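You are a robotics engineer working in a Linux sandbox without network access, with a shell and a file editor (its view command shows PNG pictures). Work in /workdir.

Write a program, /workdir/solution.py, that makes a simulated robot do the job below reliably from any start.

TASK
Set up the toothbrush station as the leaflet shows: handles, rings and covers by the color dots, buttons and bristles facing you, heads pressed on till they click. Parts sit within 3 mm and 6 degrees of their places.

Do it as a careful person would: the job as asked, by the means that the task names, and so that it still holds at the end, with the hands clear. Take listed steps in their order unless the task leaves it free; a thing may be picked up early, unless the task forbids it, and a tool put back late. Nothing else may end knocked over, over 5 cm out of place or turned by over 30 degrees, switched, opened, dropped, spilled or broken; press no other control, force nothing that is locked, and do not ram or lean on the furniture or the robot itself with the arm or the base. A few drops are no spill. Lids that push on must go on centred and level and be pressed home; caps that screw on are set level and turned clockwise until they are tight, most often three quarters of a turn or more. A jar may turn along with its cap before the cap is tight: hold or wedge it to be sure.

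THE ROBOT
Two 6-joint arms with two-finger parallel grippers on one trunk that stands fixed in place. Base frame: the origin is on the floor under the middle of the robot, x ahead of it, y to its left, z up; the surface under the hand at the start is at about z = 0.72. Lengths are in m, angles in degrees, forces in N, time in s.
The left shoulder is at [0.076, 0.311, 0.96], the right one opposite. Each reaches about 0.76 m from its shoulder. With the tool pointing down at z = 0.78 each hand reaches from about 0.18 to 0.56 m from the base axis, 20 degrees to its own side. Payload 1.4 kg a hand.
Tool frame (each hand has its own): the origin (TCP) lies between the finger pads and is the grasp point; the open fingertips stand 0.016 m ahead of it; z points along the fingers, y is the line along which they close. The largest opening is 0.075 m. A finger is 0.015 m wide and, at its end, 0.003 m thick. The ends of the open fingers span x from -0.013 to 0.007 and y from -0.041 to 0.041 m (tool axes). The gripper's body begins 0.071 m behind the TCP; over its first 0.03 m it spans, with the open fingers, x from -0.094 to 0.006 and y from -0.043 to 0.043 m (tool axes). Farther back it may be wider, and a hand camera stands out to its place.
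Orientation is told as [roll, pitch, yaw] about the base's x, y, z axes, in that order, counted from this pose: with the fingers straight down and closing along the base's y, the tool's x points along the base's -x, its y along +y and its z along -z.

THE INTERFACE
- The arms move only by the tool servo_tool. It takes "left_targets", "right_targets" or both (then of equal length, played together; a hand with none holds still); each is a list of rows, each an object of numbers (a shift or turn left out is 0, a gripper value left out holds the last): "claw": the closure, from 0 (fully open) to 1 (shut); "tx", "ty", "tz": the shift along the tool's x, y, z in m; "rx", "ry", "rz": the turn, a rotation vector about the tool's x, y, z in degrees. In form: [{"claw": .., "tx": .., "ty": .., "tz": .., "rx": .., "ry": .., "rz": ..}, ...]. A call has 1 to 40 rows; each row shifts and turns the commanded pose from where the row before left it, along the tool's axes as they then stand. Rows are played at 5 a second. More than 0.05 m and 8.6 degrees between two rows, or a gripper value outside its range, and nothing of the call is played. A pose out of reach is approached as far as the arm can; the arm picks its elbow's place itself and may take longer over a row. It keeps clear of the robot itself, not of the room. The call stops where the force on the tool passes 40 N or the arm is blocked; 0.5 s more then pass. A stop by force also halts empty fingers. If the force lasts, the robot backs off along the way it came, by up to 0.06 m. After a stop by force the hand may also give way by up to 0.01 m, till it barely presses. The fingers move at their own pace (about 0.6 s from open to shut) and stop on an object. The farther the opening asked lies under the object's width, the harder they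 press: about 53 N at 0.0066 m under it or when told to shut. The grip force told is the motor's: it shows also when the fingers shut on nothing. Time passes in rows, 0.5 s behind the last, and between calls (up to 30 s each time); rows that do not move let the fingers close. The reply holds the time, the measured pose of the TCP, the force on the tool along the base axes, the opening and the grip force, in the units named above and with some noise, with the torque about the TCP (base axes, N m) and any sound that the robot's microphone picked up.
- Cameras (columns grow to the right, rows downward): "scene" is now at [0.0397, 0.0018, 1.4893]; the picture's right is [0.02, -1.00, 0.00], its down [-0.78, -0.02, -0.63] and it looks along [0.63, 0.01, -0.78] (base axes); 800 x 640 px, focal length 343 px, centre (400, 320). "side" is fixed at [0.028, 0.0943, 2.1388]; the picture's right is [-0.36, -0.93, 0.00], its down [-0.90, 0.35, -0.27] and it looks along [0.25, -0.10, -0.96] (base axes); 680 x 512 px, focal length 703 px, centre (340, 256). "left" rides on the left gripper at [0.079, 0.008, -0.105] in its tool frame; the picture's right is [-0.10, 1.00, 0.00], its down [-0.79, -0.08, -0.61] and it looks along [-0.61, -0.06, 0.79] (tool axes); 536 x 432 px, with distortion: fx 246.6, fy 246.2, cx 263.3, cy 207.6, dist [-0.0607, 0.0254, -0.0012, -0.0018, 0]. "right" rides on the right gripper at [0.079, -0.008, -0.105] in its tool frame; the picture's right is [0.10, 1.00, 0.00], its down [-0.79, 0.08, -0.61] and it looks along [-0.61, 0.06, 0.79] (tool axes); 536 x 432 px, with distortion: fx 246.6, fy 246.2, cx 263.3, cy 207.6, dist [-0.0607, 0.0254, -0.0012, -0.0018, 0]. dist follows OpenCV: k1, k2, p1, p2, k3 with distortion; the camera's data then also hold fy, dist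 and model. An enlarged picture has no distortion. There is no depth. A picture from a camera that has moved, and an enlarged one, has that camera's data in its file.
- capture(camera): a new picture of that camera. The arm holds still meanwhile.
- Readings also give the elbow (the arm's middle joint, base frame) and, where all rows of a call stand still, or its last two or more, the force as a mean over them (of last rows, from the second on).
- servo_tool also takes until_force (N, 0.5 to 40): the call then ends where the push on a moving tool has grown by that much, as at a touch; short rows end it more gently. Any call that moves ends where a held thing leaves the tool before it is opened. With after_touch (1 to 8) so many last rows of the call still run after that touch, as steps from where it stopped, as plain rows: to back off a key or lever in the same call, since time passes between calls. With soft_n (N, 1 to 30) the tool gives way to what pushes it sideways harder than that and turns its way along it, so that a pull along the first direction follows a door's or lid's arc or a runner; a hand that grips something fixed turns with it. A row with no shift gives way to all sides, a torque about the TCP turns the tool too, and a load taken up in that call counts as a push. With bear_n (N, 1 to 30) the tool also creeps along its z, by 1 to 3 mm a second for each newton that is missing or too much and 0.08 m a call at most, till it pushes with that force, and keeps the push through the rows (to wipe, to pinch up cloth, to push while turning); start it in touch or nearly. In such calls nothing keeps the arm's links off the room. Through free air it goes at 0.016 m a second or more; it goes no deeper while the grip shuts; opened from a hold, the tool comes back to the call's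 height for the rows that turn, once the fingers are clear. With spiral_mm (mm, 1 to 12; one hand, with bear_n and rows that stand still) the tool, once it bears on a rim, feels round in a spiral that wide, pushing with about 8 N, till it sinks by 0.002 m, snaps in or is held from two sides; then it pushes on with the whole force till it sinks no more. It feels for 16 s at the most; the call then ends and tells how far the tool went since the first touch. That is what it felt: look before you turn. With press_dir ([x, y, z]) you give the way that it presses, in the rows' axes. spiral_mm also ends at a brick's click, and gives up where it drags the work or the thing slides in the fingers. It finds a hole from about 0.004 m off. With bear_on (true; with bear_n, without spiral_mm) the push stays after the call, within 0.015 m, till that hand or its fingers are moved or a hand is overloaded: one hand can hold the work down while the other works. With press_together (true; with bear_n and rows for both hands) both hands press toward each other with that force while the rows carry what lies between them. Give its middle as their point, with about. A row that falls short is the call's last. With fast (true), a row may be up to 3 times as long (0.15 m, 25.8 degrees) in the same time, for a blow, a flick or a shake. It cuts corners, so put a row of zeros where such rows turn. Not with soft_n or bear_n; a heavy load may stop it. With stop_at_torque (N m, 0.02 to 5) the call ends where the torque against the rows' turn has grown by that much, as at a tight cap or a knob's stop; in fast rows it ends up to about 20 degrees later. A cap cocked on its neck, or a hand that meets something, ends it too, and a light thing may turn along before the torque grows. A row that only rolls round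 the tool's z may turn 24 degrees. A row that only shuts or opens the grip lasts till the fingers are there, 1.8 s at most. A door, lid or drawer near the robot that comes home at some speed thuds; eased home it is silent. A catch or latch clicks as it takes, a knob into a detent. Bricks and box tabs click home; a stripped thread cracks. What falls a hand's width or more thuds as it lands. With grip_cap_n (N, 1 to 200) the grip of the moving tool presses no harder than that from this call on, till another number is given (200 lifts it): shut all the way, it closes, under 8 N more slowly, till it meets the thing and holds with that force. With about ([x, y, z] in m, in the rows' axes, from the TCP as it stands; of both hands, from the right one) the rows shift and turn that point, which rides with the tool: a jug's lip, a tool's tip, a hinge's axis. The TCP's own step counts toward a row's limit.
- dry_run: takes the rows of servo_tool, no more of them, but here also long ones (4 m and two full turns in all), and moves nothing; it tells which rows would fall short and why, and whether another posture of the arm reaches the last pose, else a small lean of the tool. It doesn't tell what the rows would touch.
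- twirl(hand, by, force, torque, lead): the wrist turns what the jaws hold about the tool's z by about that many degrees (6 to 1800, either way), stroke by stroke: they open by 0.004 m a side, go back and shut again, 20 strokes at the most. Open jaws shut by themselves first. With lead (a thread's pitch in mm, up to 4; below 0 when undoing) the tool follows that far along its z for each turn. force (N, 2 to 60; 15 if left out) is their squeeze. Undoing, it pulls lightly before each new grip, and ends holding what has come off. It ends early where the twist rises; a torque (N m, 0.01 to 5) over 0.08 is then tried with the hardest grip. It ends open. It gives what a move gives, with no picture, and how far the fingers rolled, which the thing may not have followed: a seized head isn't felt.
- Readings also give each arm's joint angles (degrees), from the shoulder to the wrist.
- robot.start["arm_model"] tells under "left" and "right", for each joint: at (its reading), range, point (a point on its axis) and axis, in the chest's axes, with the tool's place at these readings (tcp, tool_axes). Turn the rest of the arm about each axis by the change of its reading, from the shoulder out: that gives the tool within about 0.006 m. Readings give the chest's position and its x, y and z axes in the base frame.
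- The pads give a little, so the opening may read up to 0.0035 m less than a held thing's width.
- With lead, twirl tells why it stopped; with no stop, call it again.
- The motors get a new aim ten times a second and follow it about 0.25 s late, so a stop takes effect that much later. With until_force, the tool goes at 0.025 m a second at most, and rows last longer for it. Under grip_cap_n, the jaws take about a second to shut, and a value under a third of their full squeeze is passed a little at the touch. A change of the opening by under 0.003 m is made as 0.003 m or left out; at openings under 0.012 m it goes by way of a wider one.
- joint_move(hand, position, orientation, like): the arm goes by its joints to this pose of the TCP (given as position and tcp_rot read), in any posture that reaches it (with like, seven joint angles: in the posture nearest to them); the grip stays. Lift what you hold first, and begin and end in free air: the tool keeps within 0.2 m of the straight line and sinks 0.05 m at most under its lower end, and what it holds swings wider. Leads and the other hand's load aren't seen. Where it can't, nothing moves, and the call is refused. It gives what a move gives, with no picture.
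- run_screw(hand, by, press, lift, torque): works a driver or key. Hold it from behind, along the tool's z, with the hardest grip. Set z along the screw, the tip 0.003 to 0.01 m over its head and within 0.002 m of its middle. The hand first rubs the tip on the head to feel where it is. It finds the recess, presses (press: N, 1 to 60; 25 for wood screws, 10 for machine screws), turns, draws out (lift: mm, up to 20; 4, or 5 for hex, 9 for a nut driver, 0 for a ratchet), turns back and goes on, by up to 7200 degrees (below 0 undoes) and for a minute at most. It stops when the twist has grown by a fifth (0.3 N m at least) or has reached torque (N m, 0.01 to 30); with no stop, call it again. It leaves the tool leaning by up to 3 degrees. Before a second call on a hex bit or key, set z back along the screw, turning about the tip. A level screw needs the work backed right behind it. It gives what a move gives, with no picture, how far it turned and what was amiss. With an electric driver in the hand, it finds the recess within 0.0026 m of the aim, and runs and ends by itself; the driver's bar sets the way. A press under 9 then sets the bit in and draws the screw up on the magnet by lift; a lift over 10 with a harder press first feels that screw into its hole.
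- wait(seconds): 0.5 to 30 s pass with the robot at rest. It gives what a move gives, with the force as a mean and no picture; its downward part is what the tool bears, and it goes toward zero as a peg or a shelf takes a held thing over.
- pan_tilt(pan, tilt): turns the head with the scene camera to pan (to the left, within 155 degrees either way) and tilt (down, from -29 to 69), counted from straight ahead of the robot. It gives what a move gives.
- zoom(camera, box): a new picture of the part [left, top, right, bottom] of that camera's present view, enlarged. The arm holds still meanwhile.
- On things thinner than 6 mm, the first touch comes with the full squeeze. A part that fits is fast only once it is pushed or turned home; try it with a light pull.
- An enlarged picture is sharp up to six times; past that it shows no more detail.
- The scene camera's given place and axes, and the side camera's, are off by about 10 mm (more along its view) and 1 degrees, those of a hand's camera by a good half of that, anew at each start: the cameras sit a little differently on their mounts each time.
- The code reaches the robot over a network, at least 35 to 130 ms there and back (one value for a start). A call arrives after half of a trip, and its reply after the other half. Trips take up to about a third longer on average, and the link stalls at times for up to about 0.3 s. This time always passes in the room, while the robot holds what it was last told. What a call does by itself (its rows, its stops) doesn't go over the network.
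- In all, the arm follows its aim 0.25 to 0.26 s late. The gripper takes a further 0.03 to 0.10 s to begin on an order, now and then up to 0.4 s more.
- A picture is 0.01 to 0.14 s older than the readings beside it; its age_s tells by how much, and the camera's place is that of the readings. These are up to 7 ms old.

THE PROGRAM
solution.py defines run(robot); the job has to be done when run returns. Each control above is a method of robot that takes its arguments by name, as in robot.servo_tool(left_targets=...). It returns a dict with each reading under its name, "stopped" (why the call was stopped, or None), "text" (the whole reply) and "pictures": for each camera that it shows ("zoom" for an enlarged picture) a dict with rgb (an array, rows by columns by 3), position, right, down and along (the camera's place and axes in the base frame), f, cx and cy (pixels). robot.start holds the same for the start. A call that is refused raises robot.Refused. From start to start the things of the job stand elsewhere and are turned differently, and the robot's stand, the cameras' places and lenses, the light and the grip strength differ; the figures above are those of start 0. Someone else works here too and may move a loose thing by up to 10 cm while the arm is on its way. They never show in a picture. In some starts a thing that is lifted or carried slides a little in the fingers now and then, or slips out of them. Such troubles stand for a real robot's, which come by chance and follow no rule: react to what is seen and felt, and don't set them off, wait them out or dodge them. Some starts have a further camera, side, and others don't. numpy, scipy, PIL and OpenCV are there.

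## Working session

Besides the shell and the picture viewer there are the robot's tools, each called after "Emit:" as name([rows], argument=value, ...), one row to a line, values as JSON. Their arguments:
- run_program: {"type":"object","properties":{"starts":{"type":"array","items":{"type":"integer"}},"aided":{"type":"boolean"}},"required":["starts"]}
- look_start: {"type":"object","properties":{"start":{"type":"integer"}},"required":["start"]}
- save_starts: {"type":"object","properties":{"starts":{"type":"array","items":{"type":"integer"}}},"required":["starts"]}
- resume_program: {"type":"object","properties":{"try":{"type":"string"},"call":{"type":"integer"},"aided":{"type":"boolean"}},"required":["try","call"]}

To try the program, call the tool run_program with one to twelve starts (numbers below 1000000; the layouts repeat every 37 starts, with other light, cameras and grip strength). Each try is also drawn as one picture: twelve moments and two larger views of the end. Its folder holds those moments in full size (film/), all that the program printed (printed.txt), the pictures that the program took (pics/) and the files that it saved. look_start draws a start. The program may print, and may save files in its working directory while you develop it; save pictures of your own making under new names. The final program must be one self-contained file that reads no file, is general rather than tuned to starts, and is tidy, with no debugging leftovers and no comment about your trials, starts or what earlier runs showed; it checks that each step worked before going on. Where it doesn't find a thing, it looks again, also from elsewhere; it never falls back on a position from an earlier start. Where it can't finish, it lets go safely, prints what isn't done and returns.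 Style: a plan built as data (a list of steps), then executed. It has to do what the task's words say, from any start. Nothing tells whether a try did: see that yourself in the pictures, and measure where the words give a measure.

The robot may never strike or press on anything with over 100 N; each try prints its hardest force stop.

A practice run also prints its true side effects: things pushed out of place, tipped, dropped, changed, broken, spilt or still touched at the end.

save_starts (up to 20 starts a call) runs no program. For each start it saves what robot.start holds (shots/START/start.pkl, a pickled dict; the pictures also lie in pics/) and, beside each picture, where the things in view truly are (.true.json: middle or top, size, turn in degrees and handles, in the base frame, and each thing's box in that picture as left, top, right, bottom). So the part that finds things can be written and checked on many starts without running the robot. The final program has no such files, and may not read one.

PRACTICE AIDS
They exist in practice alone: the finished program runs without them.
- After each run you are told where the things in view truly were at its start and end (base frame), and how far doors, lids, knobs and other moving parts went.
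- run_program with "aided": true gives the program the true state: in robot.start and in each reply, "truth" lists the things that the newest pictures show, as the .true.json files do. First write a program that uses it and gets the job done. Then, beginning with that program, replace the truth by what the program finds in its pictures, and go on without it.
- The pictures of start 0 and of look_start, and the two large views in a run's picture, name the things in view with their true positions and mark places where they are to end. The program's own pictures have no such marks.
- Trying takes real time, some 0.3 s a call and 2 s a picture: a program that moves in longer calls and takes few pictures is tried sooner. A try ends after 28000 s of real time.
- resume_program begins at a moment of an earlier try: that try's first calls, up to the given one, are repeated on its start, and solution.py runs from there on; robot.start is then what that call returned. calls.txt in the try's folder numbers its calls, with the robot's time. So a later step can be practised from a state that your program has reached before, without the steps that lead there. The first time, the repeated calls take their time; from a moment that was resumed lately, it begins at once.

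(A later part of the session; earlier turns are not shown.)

```bash
cd /workdir && cat src/00*.py src/10_geometry.py src/20_pieces.py src/25_solids.py 2>/dev/null
```

```text
"""Sets up the toothbrush station with two arms and their cameras.

Lengths are in mm, angles in degrees, forces in N.  Poses are 4x4 matrices in the
station's frame: origin in the middle of its top, x away from the robot, z up.
"""
from dataclasses import dataclass
from functools import partial
from itertools import groupby, product

import cv2
import numpy as np
from scipy.optimize import linear_sum_assignment
from scipy.sparse.csgraph import dijkstra
from scipy.spatial import ConvexHull

cv2.setNumThreads(1)


def note(*_, **__): pass


class Trouble(Exception):
    """An action did not work out; its step may be tried again."""


# ---------------------------------------------------------------- rigid motions

X, Y, Z = np.eye(3)


def pose(rotation=np.eye(3), position=(0, 0, 0)):
    rotation, position = np.asarray(rotation), np.asarray(position)
    result = np.zeros(np.broadcast_shapes(rotation.shape[:-2], position.shape[:-1]) + (4, 4))
    result[..., :3, :3] = rotation
    result[..., :3, 3] = position
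    result[..., 3, 3] = 1
    return result


def shift(x=0.0, y=0.0, z=0.0):
    return pose(position=np.stack(np.broadcast_arrays(x, y, z), -1))


def turn(axis, degrees):
    """Rotation about a unit axis; an array of angles gives an array of poses."""
    angle = np.radians(degrees)[..., None, None]
    skew = np.array([[0, -axis[2], axis[1]], [axis[2], 0, -axis[0]], [-axis[1], axis[0], 0]])
    return pose(np.eye(3) + np.sin(angle) * skew + (1 - np.cos(angle)) * (skew @ skew))


def inverse(m):
    back = np.swapaxes(m[..., :3, :3], -1, -2)
    return pose(back, -(back @ m[..., :3, 3:])[..., 0])


def apply(m, points):
    points = np.asarray(points, float)
    if points.ndim == 1:
        return m[..., :3, :3] @ points + m[..., :3, 3]
    return points @ np.swapaxes(m[..., :3, :3], -1, -2) + m[..., None, :3, 3]


def from_twist(twist):
    """Pose of a shift followed by a rotation vector in degrees."""
    return pose(cv2.Rodrigues(np.radians(twist[3:]))[0], twist[:3])


def to_twist(m):
    r = m[:3, :3]
    vector = np.array([r[2, 1] - r[1, 2], r[0, 2] - r[2, 0], r[1, 0] - r[0, 1]]) / 2
    sine, cosine = norm(vector), (np.trace(r) - 1) / 2
    if cosine < -0.9:
        vector = cv2.Rodrigues(r.copy())[0][:, 0]
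    elif sine > 1e-12:
        vector *= np.arctan2(sine, cosine) / sine
    return np.r_[m[:3, 3], np.degrees(vector)]


def norm(v):
    return np.sqrt(np.sum(np.square(v), -1))


def unit(v):
    return v / np.maximum(norm(v), 1e-12)[..., None]


def angle_between(a, b):
    return np.degrees(np.arccos(np.clip(np.sum(unit(a) * unit(b), -1), -1, 1)))


def wrap(degrees, period=360):
    return (degrees + period / 2) % period - period / 2


def between(a, b, share):
    return a @ from_twist(to_twist(inverse(a) @ b) * share)


def swing(source, target):
    """The least rotation that takes one direction to another."""
    return turn(unit(np.cross(source, target)), angle_between(source, target))


# ---------------------------------------------------------------- arm kinematics

SIDES = {"left": 1, "right": -1}
SHOULDER = np.array([60.0, 300.0, 960.0])
SHOULDER_OFFSET, UPPER_ARM, FOREARM, ELBOW_OFFSET, WRIST = 20.0, 264.0, 245.0, 60.0, 74.4
TOOL = np.array([44.0, 0.0, 165.9])
JOINT_RANGE = np.array([[-148, 173], [-88, 118], [2, 175], [-88, 88], [2, 178], [-118, 118]])
FINGERS_DOWN = turn(Y, 180)


def link_poses(side, joints):
    """Poses of the six links and the tool in the robot's base frame."""
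    q = np.moveaxis(np.asarray(joints, float), -1, 0)
    links = [shift(*SHOULDER * (1, side, 1)) @ turn(Z, -side * q[0])]
    for step in (shift(x=SHOULDER_OFFSET) @ turn(Y, q[1]),
                 shift(z=UPPER_ARM) @ turn(Y, q[2]),
                 shift(-ELBOW_OFFSET, 0, FOREARM) @ turn(Y, q[3]),
                 shift(z=WRIST) @ turn(X, -side * (q[4] - 90)),
                 turn(Z, -side * q[5]),
                 shift(*TOOL)):
        links.append(links[-1] @ step)
    return links


def solve_joints(side, tool):
    """Joint angles for tool poses in the base frame; NaN where the arm is too short."""
    wrist = apply(tool, -TOOL) - SHOULDER * (1, side, 1)
    yaw = np.arctan2(wrist[..., 1], wrist[..., 0])
    r = turn(Z, -np.degrees(yaw)) @ tool
    sway = np.arcsin(np.clip(-r[..., 1, 2], -1, 1))
    pitch = np.arctan2(r[..., 0, 2], r[..., 2, 2]) % (2 * np.pi)
    roll = np.arctan2(r[..., 1, 0], r[..., 1, 1])
    out = norm(wrist[..., :2]) - SHOULDER_OFFSET - WRIST * np.sin(pitch)
    up = wrist[..., 2] - WRIST * np.cos(pitch)
    forearm = np.hypot(FOREARM, ELBOW_OFFSET)
    cosine = (out ** 2 + up ** 2 - UPPER_ARM ** 2 - forearm ** 2) / (2 * UPPER_ARM * forearm)
    bend = np.where(abs(cosine) <= 1, np.arccos(np.clip(cosine, -1, 1)), np.nan)
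    lift = np.arctan2(out, up) - np.arctan2(forearm * np.sin(bend), UPPER_ARM + forearm * np.cos(bend))
    elbow = bend + np.arctan2(ELBOW_OFFSET, FOREARM)
    return np.degrees(np.stack([-side * yaw, lift, elbow, pitch - lift - elbow,
                                np.pi / 2 - side * sway, -side * roll], -1))


def joint_margin(joints):
    """Degrees left to the nearest joint limit."""
    margin = np.minimum(joints - JOINT_RANGE[:, 0], JOINT_RANGE[:, 1] - joints).min(-1)
    return np.nan_to_num(margin, nan=-99.0)


def aimed(heading=0.0, pitch=0.0, roll=0.0):
    """Tool orientation: fingers down, then leaned by pitch toward the heading."""
    return turn(Z, heading) @ turn(Y, np.negative(pitch)) @ FINGERS_DOWN @ turn(Z, roll)


# ---------------------------------------------------------------- models for seeing

class Piece:
    """A convex bit of one colour, or a flat mark facing one way.

    Pieces without edges are never fitted; they only hide what lies behind them.
    """

    def __init__(self, colour, points, edges=True, facing=None):
        self.colour, self.edges, self.facing = colour, edges, facing
        self.points = np.asarray(points, float)
        self.planes = np.unique(ConvexHull(self.points).equations.round(4), axis=0)
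        self.centre = (self.points.min(0) + self.points.max(0)) / 2
        self.radius = norm(self.points - self.centre).max()

    def entry(self, eye, rays):
        """Distance along each unit ray at which it enters the piece; inf on a miss."""
        depth = np.full(len(rays), np.inf)
        along = rays @ (self.centre - eye)
        near = np.flatnonzero(norm(self.centre - eye) ** 2 - along ** 2 < self.radius ** 2)
        if len(near):
            slope = rays[near] @ self.planes[:, :3].T + 1e-12
            cut = -(self.planes[:, :3] @ eye + self.planes[:, 3]) / slope
            enter = np.where(slope < 0, cut, 0).max(1)
            leave = np.where(slope > 0, cut, np.inf).min(1)
            depth[near] = np.where(enter < leave, enter, np.inf)
        return depth

    def shows(self, eye):
        return self.facing is None or unit(eye - self.centre) @ self.facing > 0.1

    def rim(self, eye):
        """Indices of the corners on the outline as seen from the eye, in order."""
        ahead = -self.planes[np.argmax(self.planes[:, :3] @ eye + self.planes[:, 3]), :3]
        right = unit(np.cross(ahead, np.eye(3)[np.argmin(abs(ahead))]))
        flat = (self.points - eye) @ np.c_[right, np.cross(ahead, right), ahead]
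        flat = flat[:, :2] / np.maximum(flat[:, 2:], 1e-6)
        return cv2.convexHull((flat - flat.mean(0)).astype(np.float32), returnPoints=False)[:, 0]


def circle(radius, z, facets=36):
    angle = np.arange(facets) * 2 * np.pi / facets
    return np.c_[radius * np.cos(angle), radius * np.sin(angle), np.full(facets, z)]


def lathe(colour, *profile, at=np.eye(4), facets=36, edges=True):
    """A round piece from (height, radius) pairs."""
    return Piece(colour, apply(at, np.vstack([circle(r, z, facets) for z, r in profile])), edges)


def mark(colour, outline, at):
    points = np.vstack([outline, outline + 0.05 * Z])
    return Piece(colour, apply(at, points), facing=at[:3, 2])


def disc(colour, radius, at):
    return mark(colour, circle(radius, 0), at)


def corners(xs, ys, zs):
    return np.array([(x, y, z) for x in xs for y in ys for z in zs], float)


def block(colour, xs, ys, zs, edges=True):
    return Piece(colour, corners(xs, ys, zs), edges)


class Frame:
    """A pose relative to a parent, how sure it is, and the pieces and solids that ride on it."""

    def __init__(self, local=np.eye(4), parent=None, pieces=(), solids=()):
        self.local, self.parent = local.copy(), parent
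        self.pieces, self.solids = list(pieces), list(solids)
        self.covariance = np.zeros((6, 6))

    def chain(self):
        return [self] + (self.parent.chain() if self.parent else [])

    def world(self):
        return self.parent.world() @ self.local if self.parent else self.local

    def points(self):
        return apply(self.world(), np.vstack([piece.points for piece in self.pieces]))

    def attach(self, parent):
        world = self.world()
        self.parent = parent
        self.local = inverse(parent.world()) @ world if parent else world

    def doubt(self, shifts, turns, axes=None, about=(0, 0, 0)):
        """Add uncertainty, given along world axes (or others) about a point of the frame."""
        axes = np.eye(3) if axes is None else axes[:3, :3]
        back = self.world()[:3, :3].T @ axes
        lever = np.radians(np.cross(about, back.T).T)
        spread = np.block([[back, lever], [np.zeros((3, 3)), back]])
        spread = spread * np.r_[np.broadcast_to(shifts, 3), np.broadcast_to(turns, 3)]
        self.covariance = self.covariance + spread @ spread.T

    def reset(self, local, shifts, turns, **where):
        self.local, self.covariance = local.copy(), np.zeros((6, 6))
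        self.doubt(shifts, turns, **where)


# ---------------------------------------------------------------- models for keeping clear

FAR = 40.0


@dataclass
class Solid:
    """A box with rounded upright edges.  Slack says how much nearer than usual one may come."""

    at: np.ndarray
    half: np.ndarray
    rounding: float = 0.0
    slack: float = 0.0

    def moved(self, by):
        return Solid(by @ self.at, self.half, self.rounding, self.slack)

    def distance(self, points):
        over = abs((points - self.at[:3, 3]) @ self.at[:3, :3]) - self.half
        x, y, z = over[..., 0] + self.rounding, over[..., 1] + self.rounding, over[..., 2]
        flat = np.hypot(np.maximum(x, 0), np.maximum(y, 0)) + np.minimum(np.maximum(x, y), 0) - self.rounding
        return np.hypot(np.maximum(flat, 0), np.maximum(z, 0)) + np.minimum(np.maximum(flat, z), 0)

    def balls(self):
        """Balls (x, y, z, radius) that stand in for the solid when it is carried."""
        radius = self.half.min()
        spans = [np.linspace(radius - half, half - radius, 1 + int(np.ceil(3 * (half - radius) / max(radius, 4))))
                 for half in self.half]
        core = corners(*spans)
        rim = circle(1, 0, 12)[:, :2] * self.half[:2] if self.rounding else corners((-1, 1), (-1, 0, 1), (0,))[:, :2] * self.half[:2]
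        ends = np.vstack([np.c_[rim, np.full(len(rim), z)] for z in (-self.half[2], self.half[2])])
        return np.c_[apply(self.at, np.vstack([core, ends])), np.r_[np.full(len(core), radius), np.zeros(len(ends))]]


def box(xs, ys, zs, rounding=0.0, slack=0.0):
    spans = np.array([xs, ys, zs], float)
    return Solid(pose(position=spans.mean(1)), abs(spans[:, 1] - spans[:, 0]) / 2, rounding, slack)


def rod(radius, low, high, slack=0.0):
    return box((-radius, radius), (-radius, radius), (low, high), radius, slack)


def ball_row(start, end, radius, gap=None):
    count = 1 + int(np.ceil(norm(np.subtract(end, start)) / (gap or radius)))
    return np.c_[np.linspace(start, end, count), np.full(count, radius)]


def in_bunches(balls, size=8):
    """Balls grouped with their neighbours, so that most can be ruled out at once."""
    if len(balls) <= size:
        return np.resize(balls, (1, size, 4))
    ordered = balls[np.argsort(balls[:, np.argmax(np.ptp(balls[:, :3], axis=0))])]
    half = size * max(1, round(len(balls) / size / 2))
    return np.vstack([in_bunches(ordered[:half], size), in_bunches(ordered[half:], size)])


def clearance(placed, solids):
    """Least gap, up to FAR, between the solids and bunches of balls, for each of their poses.

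    placed lists pairs of poses (n, 4, 4) and the bunches (m, k, 4) that ride on them.
    """
    gap = np.full(len(placed[0][0]), FAR)
    for poses, bunches in placed:
        middles = bunches[..., :3].mean(1)
        bounds = (norm(bunches[..., :3] - middles[:, None]) + bunches[..., 3]).max(1)
        middle = middles.mean(0)
        bound = (norm(middles - middle) + bounds).max()
        centres, middles = apply(poses, middle), apply(poses, middles)
        for solid in solids:
            near = np.flatnonzero(solid.distance(centres) - bound + solid.slack < gap)
            if len(near):
                row, bunch = np.nonzero(solid.distance(middles[near]) - bounds + solid.slack < gap[near, None])
                points = apply(poses[near[row]], bunches[bunch, :, :3])
                np.minimum.at(gap, near[row], (solid.distance(points) - bunches[bunch, :, 3]).min(1) + solid.slack)
    return gap
```

```bash
cd /workdir && cat src/30_shapes.py src/32_kinds.py src/35_colour.py
```

```text
MAT_Z, TABLE_Z = -30.0, -42.0
BRUSH_ROW, DOT_ROW, FRONT_ROW = 30.0, 7.0, -36.0
BRUSH_PLACES = (93.0, 31.0, -31.0, -93.0)
FRONT_PLACES = {"tube": 95.0, "floss": 30.0, "timer": -34.0, "cup": -93.0}
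FACING_ROBOT = turn(Y, -90)


def station_pieces():
    pieces = [block("white", (-65, 65), (-130, 130), (-0.1, 0)),
              block("hole", (-64, 64), (-129, 129), (MAT_Z, -1), edges=False)]
    for y in BRUSH_PLACES:
        pieces += [disc("hole", 13.5, shift(BRUSH_ROW, y)), disc("dot", 6, shift(DOT_ROW, y))]
    for kind, radius in (("tube", 14.5), ("timer", 10.5), ("cup", 17.5)):
        pieces.append(disc("hole", radius, shift(FRONT_ROW, FRONT_PLACES[kind])))
    slot = corners((-8.75, 8.75), (-20.75, 20.75), (0,))
    return pieces + [mark("hole", slot, shift(FRONT_ROW, FRONT_PLACES["floss"]))]


def handle_pieces(colour):
    return [lathe(colour, (0, 11.9), (1.1, 13), (2, 13)),
            lathe("white", (2, 13), (26, 13)),
            lathe(colour, (26, 13), (98.5, 13), (120.7, 10.6), (122, 9.8)),
            lathe("white", (122, 4.2), (128, 4.2), (128.5, 3.7), facets=24),
            lathe("steel", (128.5, 2), (145.5, 2), (146.8, 0.8), facets=16),
            disc("white", 5, shift(-13.55, 0, 84) @ FACING_ROBOT),
            disc("white", 3, shift(-13.55, 0, 68) @ FACING_ROBOT)]


def ring_pieces(colour):
    return [lathe(colour, (0, 9.6), (0.4, 10), (5.6, 10), (6, 9.6)),
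            disc("hole", 5.3, shift(z=6)), disc("hole", 5.3, turn(X, 180))]


def rounded_block(xs, ys, zs, radius):
    inner = corners(*[(low + radius, high - radius) for low, high in (xs, ys, zs)])
    outward = unit(corners((-1, 0, 1), (-1, 0, 1), (-1, 0, 1)))
    points = (inner[:, None] + radius * outward).reshape(-1, 3)
    return points[ConvexHull(points).vertices]


def head_pieces(_):
    return [lathe("white", (0, 6.6), (0.7, 7.25), (12.2, 7.25), (20, 6)),
            lathe("white", (20, 6), (47, 3.55)),
            Piece("white", rounded_block((-1, 4.65), (-5.55, 5.55), (44, 66), 2.2)),
            block("bristle", (-7.8, -1), (-3.9, 3.9), (48.2, 63.9))]


def cover_pieces(colour):
    return [lathe(colour, (0, 12.5), (28, 12.5), (31, 10.5)), disc("hole", 9.9, turn(X, 180))]


def tube_pieces(_):
    waist, crimp = circle(1, 62) * (8.4, 17, 1), corners((-0.4, 0.4), (-20.6, 20.6), (99.5,))
    return [lathe("orange", (0, 13.2), (0.8, 14), (24, 14)),
            Piece("white", np.vstack([circle(13.5, 24), waist])), Piece("white", np.vstack([waist, crimp]))]


def floss_pieces(_):
    return [Piece("purple", np.vstack([corners((-7.85, 7.85), (-19.7, 19.7), (0, 45)),
                                       corners((-7.6, 7.6), (-16.4, 16.4), (49.8,))]))]


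def timer_pieces(_):
    return [lathe("red", (0, 9.1), (0.9, 10), (8, 10)), lathe("red", (62, 10), (69.1, 10), (70, 9.1)),
            lathe("sand", (8, 6), (24, 6), (35, 0.8), facets=16)]


def cup_pieces(_):
    return [lathe("teal", (0, 16.5), (0.5, 17), (24, 17)), lathe("teal", (24, 17), (48, 20.1)),
            disc("hole", 18.55, shift(z=48))]


# Cross-sections of a finger: z, front x, back x, inner y and outer y, counted from the pad.
FINGER = np.array([[15.6, 5, -5, 0, 2.2], [15.2, 6.1, -7.7, 0, 2.76], [-10.5, 5.8, -27.4, 0.47, 7.57],
                   [-30, 6.3, -46.7, 2.1, 14.9], [-45, 6.4, -67, 2.8, 21], [-54, 6.4, -94, 3, 24],
                   [-70, 6.4, -94, 3, 24]])
WIDEST = 75.0


def finger_pieces(side):
    cuts = [corners((front, back), (side * inner, side * outer), (z,)) for z, front, back, inner, outer in FINGER]
    return [Piece("dark", np.vstack(cuts[:3])), Piece("dark", np.vstack(cuts[2:4])),
            Piece("dark", np.vstack(cuts[3:5]), edges=False), Piece("dark", np.vstack(cuts[4:]), edges=False)]


def finger_balls(side):
    rows, z = [], 14.7
    while z > -68:
        front, back, inner, outer = (np.interp(-z, -FINGER[:, 0], column) for column in FINGER[:, 1:].T)
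        radius, y = (outer - inner) / 2, side * (outer + inner) / 2
        rows.append(ball_row((front - radius, y, z), (back + radius, y, z), radius * 1.1, max(4, radius * 1.1)))
        z -= max(3.5, radius * 1.1)
    return np.vstack(rows)


def link_pieces():
    """Rough hulls of the links and the gripper's body, which hide things from the cameras."""
    def hull(*spans):
        return block("dark", *spans, edges=False)
    return [[], [hull((-42, 42), (-48, 48), (-40, 305))], [hull((-102, 30), (-42, 42), (-30, 280))],
            [hull((-48, 48), (-42, 42), (-36, 110))], [hull((-48, 48), (-36, 36), (-36, 50))], [],
            [hull((-95, 7), (-46, 46), (-100, -62)), hull((-95, -12), (-32, 32), (-170, -100)),
             hull((-14, 76), (-12, 12), (-136, -118))]]


def link_balls(side):
    """Balls around the forearm, the wrist, and the gripper's body with its camera, by link."""
    body = [ball_row((x, -30, -82), (x, 30, -82), 21) for x in (-80, -56, -32, -8)]
    body += [ball_row((-44, 0, -110), (-44, 0, -165), 33), ball_row((-80, 0, -105), (-80, 0, -125), 22),
             ball_row((-10, 5 * side, -126), (75, 5 * side, -126), 10), [[88, 7 * side, -120, 22]]]
    return {2: ball_row((-60, 0, 40), (-60, 0, 245), 44), 3: ball_row((0, 0, 0), (0, 0, 74), 50),
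            6: np.vstack(body)}


# ---------------------------------------------------------------- the parts

@dataclass(frozen=True)
class Kind:
    """What is known of a kind of part.  Its origin is the middle of its lower end."""

    pieces: object
    solids: tuple
    period: float                       # turn about its axis that changes nothing; 0 if round
    holds: tuple                        # heights at which the pads take it, best first
    squeeze: float
    seat: float                         # height of its origin over the station's top or a handle's foot
    gate: float                         # how far over its seat it has to be lined up
    sides: tuple = tuple(range(0, 360, 15))     # directions that the fingers may come from
    bites: tuple = (10, 7, 5)           # how far the fingertips may reach past the hold
    pitch: float = 25.0                 # best lean of the fingers from its axis
    peg: float = 0.0                    # how high it is laid out over the mat
    rests: tuple = ("upright", "lying", "leaning", "upside down")

    @property
    def height(self):
        return max(solid.at[2, 3] + solid.half[2] for solid in self.solids)


def around(*directions, spread=(0,)):
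    return tuple(direction + offset for direction in directions for offset in spread)


SHOULDER_TOP, COLLAR_TOP, SHAFT_TOP = 122.0, 128.5, 146.8
KINDS = {
    "handle": Kind(handle_pieces, (rod(13, 0, SHOULDER_TOP), rod(4.5, SHOULDER_TOP, SHAFT_TOP)), 360,
                   (72, 64, 80, 90), 40, -25, 25, around(0, 180, spread=(0, -15, 15, -30, 30)), pitch=55),
    "tube": Kind(tube_pieces, (rod(14, 0, 50), box((-10, 10), (-20.6, 20.6), (50, 99.5))), 180,
                 (48, 56), 14, -25, 25, around(0, 90, 180, 270), pitch=35),
    "cup": Kind(cup_pieces, (rod(20.1, 0, 48),), 0, (41,), 10, -25, 25),
    "floss": Kind(floss_pieces, (box((-7.9, 7.9), (-19.7, 19.7), (0, 49.8)),), 180,
                  (41,), 20, -25, 25, around(0, 90, 180, 270)),
    "timer": Kind(timer_pieces, (rod(10, 0, 70),), 0, (66, 56), 18, -25, 25),
    "cover": Kind(cover_pieces, (rod(12.5, 0, 31),), 0, (19,), 14, COLLAR_TOP + 38, 28),
    "head": Kind(head_pieces, (rod(8, 0, 66),), 360, (18,), 45, COLLAR_TOP, SHAFT_TOP - COLLAR_TOP, pitch=15),
    "ring": Kind(ring_pieces, (rod(10, 0, 6),), 0, (3.5,), 14, SHOULDER_TOP, COLLAR_TOP - SHOULDER_TOP,
                 bites=(3.5,), pitch=20, peg=8, rests=("upright", "leaning")),
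}


class Part(Frame):
    """One thing to set up.  Its state is "unseen", "loose", "held" or "placed"."""

    def __init__(self, sort, colour=None):
        self.sort, self.colour, self.kind = sort, colour, KINDS[sort]
        super().__init__(pieces=self.kind.pieces(colour), solids=self.kind.solids)
        self.state, self.touched = "unseen", False

    def __str__(self):
        return f"the {self.colour} {self.sort}" if self.colour else f"the {self.sort}"

    def middle(self):
        return apply(self.world(), Z * self.kind.height / 2)


# ---------------------------------------------------------------- colours

# Hue, its half width, and the ranges of saturation and brightness under neutral light.
PALETTE = {
    "blue": (212, 13, 0.37, 2, 25, 999), "green": (128, 24, 0.27, 2, 25, 999),
    "pink": (341, 16, 0.22, 0.55, 25, 999), "yellow": (50, 9, 0.52, 2, 25, 999),
    "purple": (264, 24, 0.20, 2, 25, 999), "red": (5, 10, 0.51, 2, 25, 999),
    "teal": (173, 13, 0.37, 2, 20, 999), "orange": (25, 10, 0.53, 2, 25, 999),
    "white": (0, 999, -1, 0.155, 68, 999), "steel": (0, 999, -1, 0.17, 35, 999),
    "bristle": (204, 17, 0.04, 0.58, 40, 999), "sand": (43, 10, 0.33, 0.54, 40, 999),
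    "dark": (0, 999, -1, 0.24, -99, 92), "hole": (0, 999, -1, 2, -99, 135),
    "dot": (0, 999, 0.2, 2, 40, 999), "mat": (172, 24, 0.11, 0.33, 25, 175),
    "wood": (36, 11, 0.18, 0.47, 60, 999), "paper": (0, 999, -1, 0.2, 100, 999),
}
COLOURS = list(PALETTE)
BRUSH_COLOURS = COLOURS[:4]
COLOUR_TABLE = np.array(list(PALETTE.values()), np.float32)
MAT_TINT = np.array([0.87, 1.08, 1.05])


def balanced(image, gains):
    """The image under channel gains, such that what was overexposed stays so."""
    return np.minimum(image * (gains / gains.min()), 255)


def membership(colours, kinds):
    """How well RGB values (rows, columns, 3) fit the palette entries of their rows or cells.

    Glare shifts the hue of colours, and light from the wooden table warms neutral ones.
    """
    hue, saturation, value = np.moveaxis(cv2.cvtColor(np.maximum(colours, 1), cv2.COLOR_RGB2HSV), -1, 0)
    middle, width, pale, vivid, dim, bright = np.moveaxis(COLOUR_TABLE[kinds], -1, 0)
    glare = np.clip((value - 246) / 8, 0, 1)
    warmth = (width > 180) * np.clip(2 - abs(wrap(hue - 32)) / 20, 0, 1)
    saturation = saturation * (1 - 0.45 * warmth)
    margins = [(width + 15 * glare - abs(wrap(hue - middle))) / 7, (saturation - pale + 0.08 * glare) / 0.08,
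               (vivid - saturation) / 0.08, (value - dim) / 30, (bright - value) / 40]
    return np.clip(0.5 + np.min(margins, 0), 0, 1)
```

```bash
cd /workdir && cat src/40_fitting.py src/45_seeking.py
```

```text
# ---------------------------------------------------------------- fitting outlines

class View:
    """An undistorted picture and the frame of the camera that took it."""

    def __init__(self, image, focal, centre, frame):
        self.image, self.focal, self.centre, self.frame = image, focal, np.asarray(centre), frame
        self.size = np.array(image.shape[1::-1])

    def local(self, points):
        return apply(inverse(self.frame.world()), points)

    def pixels(self, local):
        return self.focal * local[..., :2] / np.maximum(local[..., 2:], 1e-3) + self.centre

    def project(self, points):
        return self.pixels(self.local(points))

    def rays(self, pixels):
        flat = (np.asarray(pixels, float) - self.centre) / self.focal
        return unit(np.concatenate([flat, np.ones_like(flat[..., :1])], -1)) @ self.frame.world()[:3, :3].T

    def on_level(self, pixels, z):
        eye, rays = self.frame.world()[:3, 3], self.rays(pixels)
        return eye + rays * (z - eye[2]) / rays[..., 2:]

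    def contains(self, pixels, border=0):
        return ((pixels >= border) & (pixels <= self.size - 1 - border)).all(-1)

    def sample(self, pixels):
        return cv2.remap(self.image, pixels.astype(np.float32), None, cv2.INTER_CUBIC,
                         borderMode=cv2.BORDER_REPLICATE)


def first_hits(view, pixels, bodies):
    """Distance to, and colour of, the nearest modelled surface behind each pixel."""
    depth, colour = np.full(len(pixels), np.inf), np.full(len(pixels), -1)
    eye, rays = view.frame.world()[:3, 3], view.rays(pixels)
    for body in bodies:
        world = body.world()
        own_eye, own_rays = apply(inverse(world), eye), rays @ world[:3, :3]
        for piece in body.pieces:
            if piece.shows(own_eye):
                entry = piece.entry(own_eye, own_rays)
                colour[entry < depth] = COLOURS.index(piece.colour)
                depth = np.minimum(depth, entry)
    return depth, colour


class Outline:
    """Points on the visible outline of a body in a view, and the edges found near them."""

    SPACING = 5.0
    STEP_ASIDE = 0.7

    def __init__(self, view, body, bodies):
        self.view, self.body = view, body
        to_view = inverse(view.frame.world()) @ body.world()
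        eye = inverse(to_view)[:3, 3]
        found = [self.along(piece, eye) for piece in body.pieces if piece.edges and piece.shows(eye)]
        points, outward, inside, spacing = (np.concatenate(column) for column in zip(*found))
        local = apply(to_view, points)
        pixels = view.pixels(local)
        keep = np.flatnonzero((local[:, 2] > 15) & view.contains(pixels, 4))
        normals = unit((outward[keep] @ to_view[:3, :3].T)[:, :2])
        aside = normals * (self.STEP_ASIDE * view.focal / local[keep, 2:])
        depth, colour = first_hits(view, np.vstack([pixels[keep] - aside, pixels[keep] + aside]), bodies)
        depth, colour, distance = depth.reshape(2, -1), colour.reshape(2, -1), norm(local[keep])
        seen = (colour[0] == inside[keep]) & (colour[1] != inside[keep])
        seen &= (depth[0] > distance - 14) & (depth[1] > distance - 4)
        keep = keep[seen]
        self.points, self.pixels, self.normals = points[keep], pixels[keep], normals[seen]
        self.inside, self.spacing = inside[keep], spacing[keep]
        self.scale = view.focal / local[keep, 2]

    def along(self, piece, eye):
        start = piece.points[piece.rim(eye)]
        end = np.roll(start, -1, 0)
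        a, b = unit(start - eye), unit(end - eye)
        arc = np.r_[0, np.cumsum(norm(b - a))]
        distance = norm(piece.centre - eye)
        step = max(self.SPACING / self.view.focal, 0.6 / distance, arc[-1] / 160)
        count = int(arc[-1] / step) + 4
        at = np.interp((np.arange(count) + 0.5) * arc[-1] / count, arc, np.arange(len(arc)))
        side, share = at.astype(int), (at % 1)[:, None]
        outward = unit(np.cross(a, b))[side]
        outward *= -np.sign(outward @ (piece.points.mean(0) - eye))[:, None]
        return (start[side] + share * (end - start)[side], outward,
                np.full(count, COLOURS.index(piece.colour)), np.full(count, arc[-1] / count * distance))

    def search(self, reach):
        """Rate every place within reach (mm) across the outline as the body's edge."""
        self.reach = max(2.5, reach * np.median(self.scale))
        step = max(0.5, self.reach / 14)
        lag = max(1, round(0.9 / step))
        gap = max(lag, round(2.0 / step))
        count = int(self.reach / step) + 1
        across = np.arange(-count - gap, count + gap + 1) * step
        line = self.pixels[:, None] + across[:, None] * self.normals[:, None]
        tangent = (self.normals[:, ::-1] * (0.8, -0.8))[:, None]
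        profile = (self.view.sample(line + tangent) + self.view.sample(line - tangent)) / 2
        middle = np.arange(gap, len(across) - gap)
        change = profile[:, middle + lag] - profile[:, middle - lag]
        contrast = norm(change)
        member = membership(profile, self.inside[:, None])
        fitting = (0.1 + member[:, middle - gap]) * (1.1 - 0.7 * member[:, middle + gap]) / 1.21
        before, peak, after = contrast[:, :-2], contrast[:, 1:-1], contrast[:, 2:]
        is_peak = (peak >= before) & (peak > after) & self.view.contains(line[:, middle[1:-1]], 2)
        nudge = 0.5 * (before - after) / np.minimum(before - 2 * peak + after, -1e-6)
        self.offsets = across[middle[1:-1]] + step * nudge * is_peak
        self.rating = is_peak * fitting[:, 1:-1] * peak ** 2 / (peak ** 2 + 18.0 ** 2) * (peak / 60) ** 0.2
        self.polarity = np.tanh(change[:, 1:-1].sum(-1) / (peak + 1))

    def best_shift(self):
        """How far across itself the outline moves under the best shift in the picture."""
        steps = np.linspace(-self.reach, self.reach, 29)
        near = np.exp(-0.5 * ((self.offsets[:, None] - steps[:, None]) / (self.reach / 12)) ** 2)
        rated = (near * self.rating[:, None]).max(-1)
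        shifts = np.stack(np.meshgrid(steps, steps), -1).reshape(-1, 2)
        shifts = shifts[norm(shifts) <= self.reach]
        moved = shifts @ self.normals.T
        index = np.rint((moved + self.reach) / (steps[1] - steps[0])).astype(int)
        total = rated[np.arange(len(rated)), index].sum(1) * (1 - 0.15 * norm(shifts) / self.reach)
        return moved[np.argmax(total)]

    def linearise(self, free):
        """How far the outline has moved across itself, and its derivatives by the frames."""
        world = apply(self.body.world(), self.points)
        local = self.view.local(world)
        moved = np.sum((self.view.pixels(local) - self.pixels) * self.normals, 1)
        slope = np.c_[self.normals, -np.sum(self.normals * local[:, :2], 1) / local[:, 2]]
        slope = (slope * self.view.focal / local[:, 2:]) @ self.view.frame.world()[:3, :3].T
        jacobian = np.zeros((len(world), 6 * len(free) + 1))
        for index, frame in enumerate(free):
            sign = (frame in self.body.chain()) - (frame in self.view.frame.chain())
            if sign:
                at = frame.world()
                own = sign * slope @ at[:3, :3]
                lever = np.radians(np.cross(apply(inverse(at), world), own))
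                jacobian[:, 6 * index:6 * index + 6] = np.c_[own, lever]
        return moved, jacobian

    def choose(self, expected, width):
        """The likeliest edge near the expected offsets: its offset, rating and polarity."""
        score = self.rating * np.exp(-0.5 * ((self.offsets - expected[:, None]) / width) ** 2)
        pick = np.arange(len(score)), score.argmax(1)
        return self.offsets[pick], self.rating[pick], self.polarity[pick]

    def noise(self):
        return np.hypot(0.3, 0.1 * self.scale)


def fit(views, targets, free, bodies, reach=4.0):
    """Move the free frames, as far as their doubt allows, till the targets' outlines lie on edges.

    Returns for each target the share of its visible outline that does, and that outline's length.
    """
    start = [frame.local.copy() for frame in free]
    prior = np.zeros((6 * len(free) + 1,) * 2)
    prior[-1, -1] = 1 / 0.3 ** 2
    for index, frame in enumerate(free):
        part = slice(6 * index, 6 * index + 6)
        prior[part, part] = np.linalg.inv(frame.covariance + 1e-6 * np.eye(6))
    state, information, first = np.zeros(len(prior)), prior, True
    while True:
        outlines = [Outline(view, body, bodies) for view in views for body in targets]
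        outlines = [outline for outline in outlines if len(outline.points) >= 4]
        for outline in outlines:
            outline.search(reach)
        for narrowing in (0.35, 0.25, 0.18, 0.14):
            information, pull = prior.copy(), -prior @ state
            for outline in outlines:
                moved, jacobian = outline.linearise(free)
                expected = outline.best_shift() if first and reach > 2 else moved
                width = np.maximum(outline.reach * narrowing, 2 * outline.noise())
                offset, rating, polarity = outline.choose(expected, width[:, None])
                jacobian[:, -1] = polarity
                weight = rating / (1 + (2 * (offset - expected) / width) ** 2) ** 2
                weight *= np.minimum(1, outline.spacing / 4) / outline.noise() ** 2
                information += jacobian.T @ (jacobian * weight[:, None])
                pull += jacobian.T @ (weight * (offset - moved - polarity * state[-1]))
            state += np.linalg.solve(information, pull)
            for index, frame in enumerate(free):
                frame.local = start[index] @ from_twist(state[6 * index:6 * index + 6])
            first = False
        if reach <= 1.0:
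            break
        reach = max(1.0, reach / 2.5)
    covariance = np.linalg.inv(information)
    for index, frame in enumerate(free):
        frame.covariance = covariance[6 * index:6 * index + 6, 6 * index:6 * index + 6]
    return {body: support([outline for outline in outlines if outline.body is body]) for body in targets}


def support(outlines, tolerance=0.35):
    """The share of the outlines that lies within the tolerance (mm) of an edge, and their length."""
    good, length = 0.0, 1e-6
    for outline in outlines:
        moved, _ = outline.linearise([])
        slack = np.maximum(1.0, tolerance * outline.scale)
        offset, rating, _ = outline.choose(moved, slack[:, None])
        good += outline.spacing @ ((abs(offset - moved) < slack) * np.minimum(1, rating / 0.3))
        length += outline.spacing.sum()
    return good / length, length


# ---------------------------------------------------------------- seeking by colour

class Evidence:
    """A coarse copy of a view; it tells where a colour shows that the known bodies don't explain."""

    def __init__(self, view, bodies):
        image = cv2.resize(view.image, None, fx=0.5, fy=0.5, interpolation=cv2.INTER_AREA)
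        self.view = View(image, view.focal / 2, (view.centre - 0.5) / 2, view.frame)
        self.depth, self.known = np.full(image.shape[:2], np.inf), np.full(image.shape[:2], -1)
        self.fits, self.explained = {}, np.zeros(image.shape[:2], np.float32)
        for body in bodies:
            self.include(body)

    def render(self, body):
        """The window of the picture around a body, and the body's depth and colour in it."""
        pixels = self.view.project(body.points())
        left, top = np.clip(pixels.min(0), 0, self.view.size - 1).astype(int)
        right, bottom = np.clip(pixels.max(0) + 2, 1, self.view.size).astype(int)
        grid = np.stack(np.meshgrid(np.arange(left, right), np.arange(top, bottom)), -1)
        depth, colour = first_hits(self.view, grid.reshape(-1, 2), [body])
        return np.s_[top:bottom, left:right], depth.reshape(grid.shape[:2]), colour.reshape(grid.shape[:2])

    def include(self, body):
        window, depth, colour = self.render(body)
        nearer = depth < self.depth[window]
        self.depth[window][nearer], self.known[window][nearer] = depth[nearer], colour[nearer]
        self.explained[window][nearer] = membership(self.view.image[window], colour)[nearer]

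    def surplus(self, colour):
        """From 1 where the colour shows unexplained to -1 where what is known shows instead."""
        if colour not in self.fits:
            self.fits[colour] = membership(self.view.image, colour)
        fits = self.fits[colour]
        return fits - np.maximum(self.explained, 0.3 * (1 - fits))

    def match(self, body, reach=0):
        """The body's best shift in the picture, within reach (mm).

        Returns that shift, the area that then speaks for the body, and the area of it in view.
        """
        (rows, columns), depth, colour = self.render(body)
        shown = depth < self.depth[rows, columns] + 10
        if not shown.any():
            return np.zeros(2), 0.0, 0.0
        cell = np.median(depth[shown]) / self.view.focal
        margin = int(reach / cell)
        region = np.s_[rows.start:rows.stop + 2 * margin, columns.start:columns.stop + 2 * margin]
        scores = sum(cv2.matchTemplate(np.pad(self.surplus(index), margin)[region],
                                       (shown & (colour == index)).astype(np.float32), cv2.TM_CCORR)
                     for index in np.unique(colour[shown]))
        _, score, _, best = cv2.minMaxLoc(scores)
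        return np.subtract(best, margin), score * cell ** 2, shown.sum() * cell ** 2

    def seeds(self, part, count):
        """Pixels around which the part's colours show on the mat, the table or the station."""
        ground = np.isin(self.known, [COLOURS.index(name) for name in ("mat", "wood", "white", "dot")])
        own = {COLOURS.index(piece.colour) for piece in part.pieces if piece.colour not in ("hole", "steel")}
        shows = ground * np.max([self.surplus(colour) for colour in own], 0).clip(0)
        if not ground.any():
            return []
        cell = np.median(self.depth[ground]) / self.view.focal
        size = max(part.kind.height, 20) / cell
        seeds = []
        while len(seeds) < count:
            _, peak, _, seed = cv2.minMaxLoc(cv2.GaussianBlur(shows, (0, 0), size / 5))
            if peak * 2 * np.pi * (size * cell / 5) ** 2 < 25:
                break
            seeds.append(seed)
            cv2.circle(shows, seed, int(0.75 * size), 0, -1)
        return np.array(seeds, float)
```

```bash
cd /workdir && cat src/50_arm.py src/55_routes.py
```

```text
# ---------------------------------------------------------------- one arm

ROW_SHIFT, ROW_TURN, ROWS_PER_CALL = 48.0, 8.2, 40
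LEVERS = np.radians([430, 450, 380, 260, 200, 110])     # mm at the hand for a degree of each joint
FRICTION = np.array([0.48, 1.15, 1.05, 1.08, 1.12, 1.05])     # degrees by which a moving joint trails
SAG = np.array([0.0, 0.0, -0.15, 0.0, 0.0, 0.0])

STIFFNESS = np.array([80, 80, 80, 40, 10, 10])          # N m per radian

# A one-row pulse of its command moves a joint by a share of what lies beyond a threshold.
PULSE_THRESHOLDS = np.array([[-0.54, -1.8, -1.6, -1.3, -1.2, -1.0], [0.52, 1.28, 1.1, 1.25, 1.2, 1.1]])
PULSE_SHARE = np.array([0.44, 0.75, 0.63, 0.46, 0.48, 0.53])
PULSE_SCATTER = np.array([0.14, 0.13, 0.13, 0.07, 0.07, 0.07])

# What the readings leave out: the base's shift and turn, lasting and passing joint offsets.
ERROR_SIZES = np.array([14, 14, 14, 0.8, 0.8, 1.2] + [0.6, 0.6, 0.6, 3, 3, 3] + [0.25, 0.25, 0.25, 0.5, 0.5, 0.4])
PASSING = slice(12, 18)


def camera_pose(picture):
    axes = np.c_[picture["right"], picture["down"], picture["along"]]
    left, _, right = np.linalg.svd(axes)
    return pose(left @ right, 1000 * np.asarray(picture["position"]))


def tool_reading(reply, name):
    roll, pitch, yaw = reply[name + "_tcp_rot"]
    place = shift(*1000 * np.asarray(reply[name + "_position"]))
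    return place @ turn(Z, yaw) @ turn(Y, pitch) @ turn(X, roll) @ FINGERS_DOWN


def span(a, b):
    """Roughly how far the hand travels between two postures."""
    return norm((a - b) * LEVERS)


class Arm:
    """Where an arm truly is, as far as pictures have shown, and how to make it go elsewhere."""

    def __init__(self, robot, name):
        self.robot, self.name, self.side = robot, name, SIDES[name]
        self.base = np.eye(4)
        self.error, self.covariance = np.zeros(len(ERROR_SIZES)), np.diag(ERROR_SIZES ** 2)
        self.lag, self.thresholds = np.array([SAG - FRICTION, SAG + FRICTION]), PULSE_THRESHOLDS.copy()
        self.links = [Frame(pieces=pieces) for pieces in link_pieces()]
        self.tool = self.links[-1]
        self.fingers = [Frame(parent=self.tool, pieces=finger_pieces(side)) for side in (1, -1)]
        self.link_bunches = {link: in_bunches(balls) for link, balls in link_balls(self.side).items()}
        self.finger_bunches = [in_bunches(finger_balls(side)) for side in (1, -1)]
        self.held = None
        self.command = tool_reading(robot.start, name)
        self.joints = solve_joints(self.side, self.command)
        self.absorb(robot.start)
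        self.lens = robot.capture(camera=name)["pictures"][name]
        self.camera = Frame(inverse(self.reading) @ camera_pose(self.lens), self.tool)

    def links_at(self, joints, error=None):
        error = self.error if error is None else error
        base = from_twist(error[:6]) @ self.base
        return [base @ link for link in link_poses(self.side, joints + error[6:12] + error[PASSING])]

    def tool_at(self, joints, error=None):
        return self.links_at(joints, error)[-1]

    def joints_for(self, tool):
        base = from_twist(self.error[:6]) @ self.base
        return solve_joints(self.side, inverse(base) @ tool) - self.error[6:12] - self.error[PASSING]

    def error_slope(self):
        back = inverse(self.tool_at(self.joints))
        return np.array([to_twist(back @ self.tool_at(self.joints, self.error + step)) * 100
                         for step in np.eye(len(self.error)) / 100]).T

    def refresh(self):
        for frame, link in zip(self.links, self.links_at(self.joints)):
            frame.local = link
        for finger, side in zip(self.fingers, (1, -1)):
            finger.local = shift(y=side * self.opening / 2)
        slope = self.error_slope()
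        self.tool.covariance = slope @ self.covariance @ slope.T

    def absorb(self, reply):
        """Take in new readings; the farther the arm went, the less its passing errors are known."""
        self.reply = reply
        self.reading = tool_reading(reply, self.name)
        self.opening = 1000 * reply[self.name + "_grip_width"]
        before, self.joints = self.joints, solve_joints(self.side, self.reading)
        kept = np.ones(len(self.error))
        kept[PASSING] = np.exp(-0.01 - span(before, self.joints) / 500)
        self.error = self.error * kept
        self.covariance = self.covariance * np.outer(kept, kept) + np.diag((1 - kept ** 2) * ERROR_SIZES ** 2)
        self.refresh()

    def learn(self):
        """Take what a fit has found out about the tool's pose into the arm's errors."""
        slope = self.error_slope()
        before = slope @ self.covariance @ slope.T
        gain = self.covariance @ slope.T @ np.linalg.inv(before)
        for _ in range(3):
            self.error = self.error + gain @ to_twist(inverse(self.tool_at(self.joints)) @ self.tool.local)
        self.covariance = self.covariance - gain @ (before - self.tool.covariance) @ gain.T
        self.refresh()

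    def rows_to(self, targets):
        rows, last = [], self.command
        for target in targets:
            step = to_twist(inverse(last) @ target)
            count = int(max(norm(step[:3]) / ROW_SHIFT, norm(step[3:]) / ROW_TURN)) + 1
            stops = [between(last, target, share) for share in np.linspace(0, 1, count + 1)]
            for start, end in zip(stops, stops[1:]):
                values = to_twist(inverse(start) @ end) / (1000, 1000, 1000, 1, 1, 1)
                rows.append((dict(zip(("tx", "ty", "tz", "rx", "ry", "rz"), values.tolist())), end))
            last = target
        return rows

    def play(self, commands, opening=None, **options):
        """Send a list of joint commands, one for each row."""
        rows = self.rows_to(link_poses(self.side, commands)[-1])
        if opening is not None:
            rows[0][0]["claw"] = float(np.clip(1 - opening / WIDEST, 0, 1))
        calls = -(-len(rows) // ROWS_PER_CALL)
        for indices in np.array_split(np.arange(len(rows)), calls):
            reply = self.robot.servo_tool(**{self.name + "_targets": [rows[i][0] for i in indices]}, **options)
            self.command = rows[indices[-1]][1]
            self.absorb(reply)
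            reasons = [reply["stopped"]] + [reply[key] for key in reply if "out of reach" in key]
            if any(reasons):
                self.relax()
                raise Trouble(f"the {self.name} arm stopped: {next(filter(None, reasons))}")

    def relax(self):
        """Command the arm to be where it is."""
        self.command = self.reading
        self.absorb(self.robot.joint_move(hand=self.name, position=self.reply[self.name + "_position"],
                                          orientation=self.reply[self.name + "_tcp_rot"]))

    def commanded(self):
        return solve_joints(self.side, self.command)

    def rest(self):
        """Command the middle of the band in which friction holds each joint still."""
        self.play([self.joints + SAG] * 2)

    def grip(self, opening, **options):
        self.play([self.commanded()], opening, **options)

    def follow(self, path, free=False):
        """Go through postures, one a row, leading each joint by as much as it trails.

        How much that is, is learned from the moves that end in free air.
        """
        steps = np.diff(np.vstack([self.joints, path]), axis=0)
        forward = (1 + np.tanh(steps / 0.04)) / 2
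        leading = path + self.lag[0] * (1 - forward) + self.lag[1] * forward
        commands = np.vstack([leading, leading[-1], path[-1] + SAG])
        self.play(np.where(steps.any(0), commands, self.commanded()))
        sure = free & (abs(steps[-4:].sum(0)) > 1.2)
        for way, moved in enumerate((steps[-1] < -0.1, steps[-1] > 0.1)):
            self.lag[way] += 0.25 * (sure & moved) * np.clip(path[-1] - self.joints, -0.4, 0.4)

    def nudge(self, change):
        """Move some joints by up to a degree, by a pulse of their command."""
        before, chosen, ways = self.joints, change != 0, ((change > 0).astype(int), np.arange(6))
        pulse = np.where(chosen, before + self.thresholds[ways] + change / PULSE_SHARE, self.commanded())
        after = np.where(chosen, before + change + SAG, self.commanded())
        self.play([pulse, after, after])
        self.thresholds[ways] += chosen * np.clip(0.35 * (before + change - self.joints) / PULSE_SHARE, -0.25, 0.25)
        self.thresholds = np.clip(self.thresholds, PULSE_THRESHOLDS - 0.8, PULSE_THRESHOLDS + 0.8)

    def motions(self, local):
        """The twist of a frame on the tool, in its own axes, for a degree of each joint."""
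        back = inverse(self.tool_at(self.joints) @ local)
        return np.array([to_twist(back @ moved @ local) * 100 for moved in self.tool_at(self.joints + np.eye(6) / 100)]).T

    def settle(self, local, goal, weights, rounds=8):
        """Bring a frame on the tool to a goal, by nudging the joints that spoil least.

        The weights (6x6) turn the frame's offset from the goal into errors that should be about 1.
        """
        for done in range(rounds):
            errors = weights @ to_twist(inverse(goal) @ self.tool.world() @ local)
            slope, options = weights @ self.motions(local), []
            for chosen in product((0, 1), repeat=6):
                columns = slope * chosen
                change = -np.linalg.solve(columns.T @ columns + 0.7 * np.eye(6), columns.T @ errors)
                left = np.r_[errors + slope @ change, 0.8 * change, (columns * PULSE_SCATTER).ravel()]
                options.append((left @ left, change))
            change = min(options, key=lambda option: option[0])[1]
            note("settle", errors, change)
            if not change.any():
                return done
            self.nudge(change / max(1, abs(change).max()))
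        return rounds

    def pushing(self, local, force):
        """The command that makes a frame on the tool push along its own -z with a force."""
        torques = np.degrees(-force * self.motions(local)[2] / 1000)
        return self.joints + SAG + np.degrees(torques / STIFFNESS)

    def load(self):
        if self.held is not None:
            return in_bunches(np.vstack([solid.moved(self.held.local).balls() for solid in self.held.solids]))

    def gaps(self, joints, solids, opening=None, load=None):
        """How near the arm, and what it carries (bunches in the tool's frame), come to the solids."""
        links = self.links_at(np.nan_to_num(joints))
        half = np.asarray(self.opening if opening is None else opening) / 2
        placed = [(links[link], bunches) for link, bunches in self.link_bunches.items()]
        placed += [(links[-1] @ shift(y=side * half), bunches) for side, bunches in zip((1, -1), self.finger_bunches)]
        if load is not None:
            placed.append((links[-1], load))
        return clearance(placed, solids)

    def trunk(self):
        """The robot's own body, as this arm has to keep clear of it."""
        solids = [box((-300, 162), (-424, 424), (500, 853)), box((-300, 110), (-150, 150), (850, 1600))]
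        solids += [rod(62, 850, 1000).moved(shift(62, 300 * side)) for side in (1, -1)]
        return [solid.moved(from_twist(self.error[:6]) @ self.base) for solid in solids]

    def solids(self):
        """The arm as an obstacle for the other one."""
        boxes = [(link, *np.c_[piece.points.min(0), piece.points.max(0)])
                 for link in self.links for piece in link.pieces]
        boxes += [(self.tool, (-70, 8), (-60, 60), (-62, 16)), (self.tool, (66, 110), (-28, 28), (-142, -98))]
        return [box(xs, ys, zs, slack=-8).moved(link.world()) for link, xs, ys, zs in boxes]


# ---------------------------------------------------------------- routes

def joint_line(start, end, step=6.0):
    return np.linspace(start, end, 2 + int(span(start, end) / step))


def tool_line(arm, start, end, step=3.0):
    """Postures that carry the tool straight from one pose to another."""
    twist = to_twist(inverse(start) @ end)
    count = 2 + int((norm(twist[:3]) + 2 * norm(twist[3:])) / step)
    return arm.joints_for(np.array([start @ from_twist(twist * share) for share in np.linspace(0, 1, count)]))


def paced(path, gaps, top_speed=45.0):
    """One posture a row along a finely divided path: slow near things and at the ends."""
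    steps = span(path[1:], path[:-1]) + 1e-9
    gone = np.r_[0, np.cumsum(steps)]
    speed = np.clip(4 + 1.2 * gaps, 5, top_speed)
    speed[[0, -1]] = np.minimum(speed[[0, -1]], (8, 4))
    speed = np.sqrt((speed[:, None] ** 2 + 16 * abs(gone[:, None] - gone)).min(0))
    rows = np.r_[0, np.cumsum(steps * 2 / (speed[1:] + speed[:-1]))]
    at = np.linspace(0, rows[-1], int(rows[-1]) + 2)[1:]
    return np.array([np.interp(at, rows, column) for column in path.T]).T


def find_route(arm, goal, gaps, wanted, random):
    """A finely divided path to a posture that keeps the wanted gap, or None.

    gaps rates postures.  Near its ends the path may be as tight as they are.
    """
    ends = np.array([arm.joints, goal])
    end_gaps, end_tools = gaps(ends), arm.tool_at(ends)

    def is_clear(postures):
        away = span(postures[:, None], ends)
        needed = np.minimum(wanted, (end_gaps - 1.5 + 0.15 * np.maximum(away - 10, 0)).min(1))
        return gaps(postures) >= needed

    lifts = shift(z=np.array([30, 70, 120, 190]))[:, None]
    backs = shift(z=np.array([-40, -100]))[:, None]
    aside = np.concatenate([lifts @ end_tools, end_tools @ backs, lifts[1] @ end_tools @ backs]).reshape(-1, 4, 4)
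    middles = ends[0] + random.uniform(-0.1, 1.1, (160, 6)) * (ends[1] - ends[0])
    middles += random.normal(0, (12, 14, 14, 18, 18, 18), middles.shape) * random.uniform(0, 1.6, (160, 1))
    raised = shift(z=random.uniform(0, 200, 160)) @ arm.tool_at(middles)
    nodes = arm.joints_for(np.concatenate([aside, raised]))
    nodes = nodes[joint_margin(nodes) > 3]
    nodes = np.vstack([ends, nodes[is_clear(nodes)]])
    costs = span(nodes[:, None], nodes) + 40
    lines = {}
    for _ in range(250):
        distances, previous = dijkstra(costs, indices=1, return_predecessors=True)
        if not np.isfinite(distances[0]):
            return None
        hops, node = [], 0
        while node != 1:
            hops.append((node, previous[node]))
            node = previous[node]
        for a, b in hops:
            if (a, b) not in lines:
                line = joint_line(nodes[a], nodes[b])
                if not is_clear(line).all():
                    costs[a, b] = costs[b, a] = np.inf
                    break
                lines[a, b] = line
        else:
            return np.vstack([lines[hop] for hop in hops])
    return None
```

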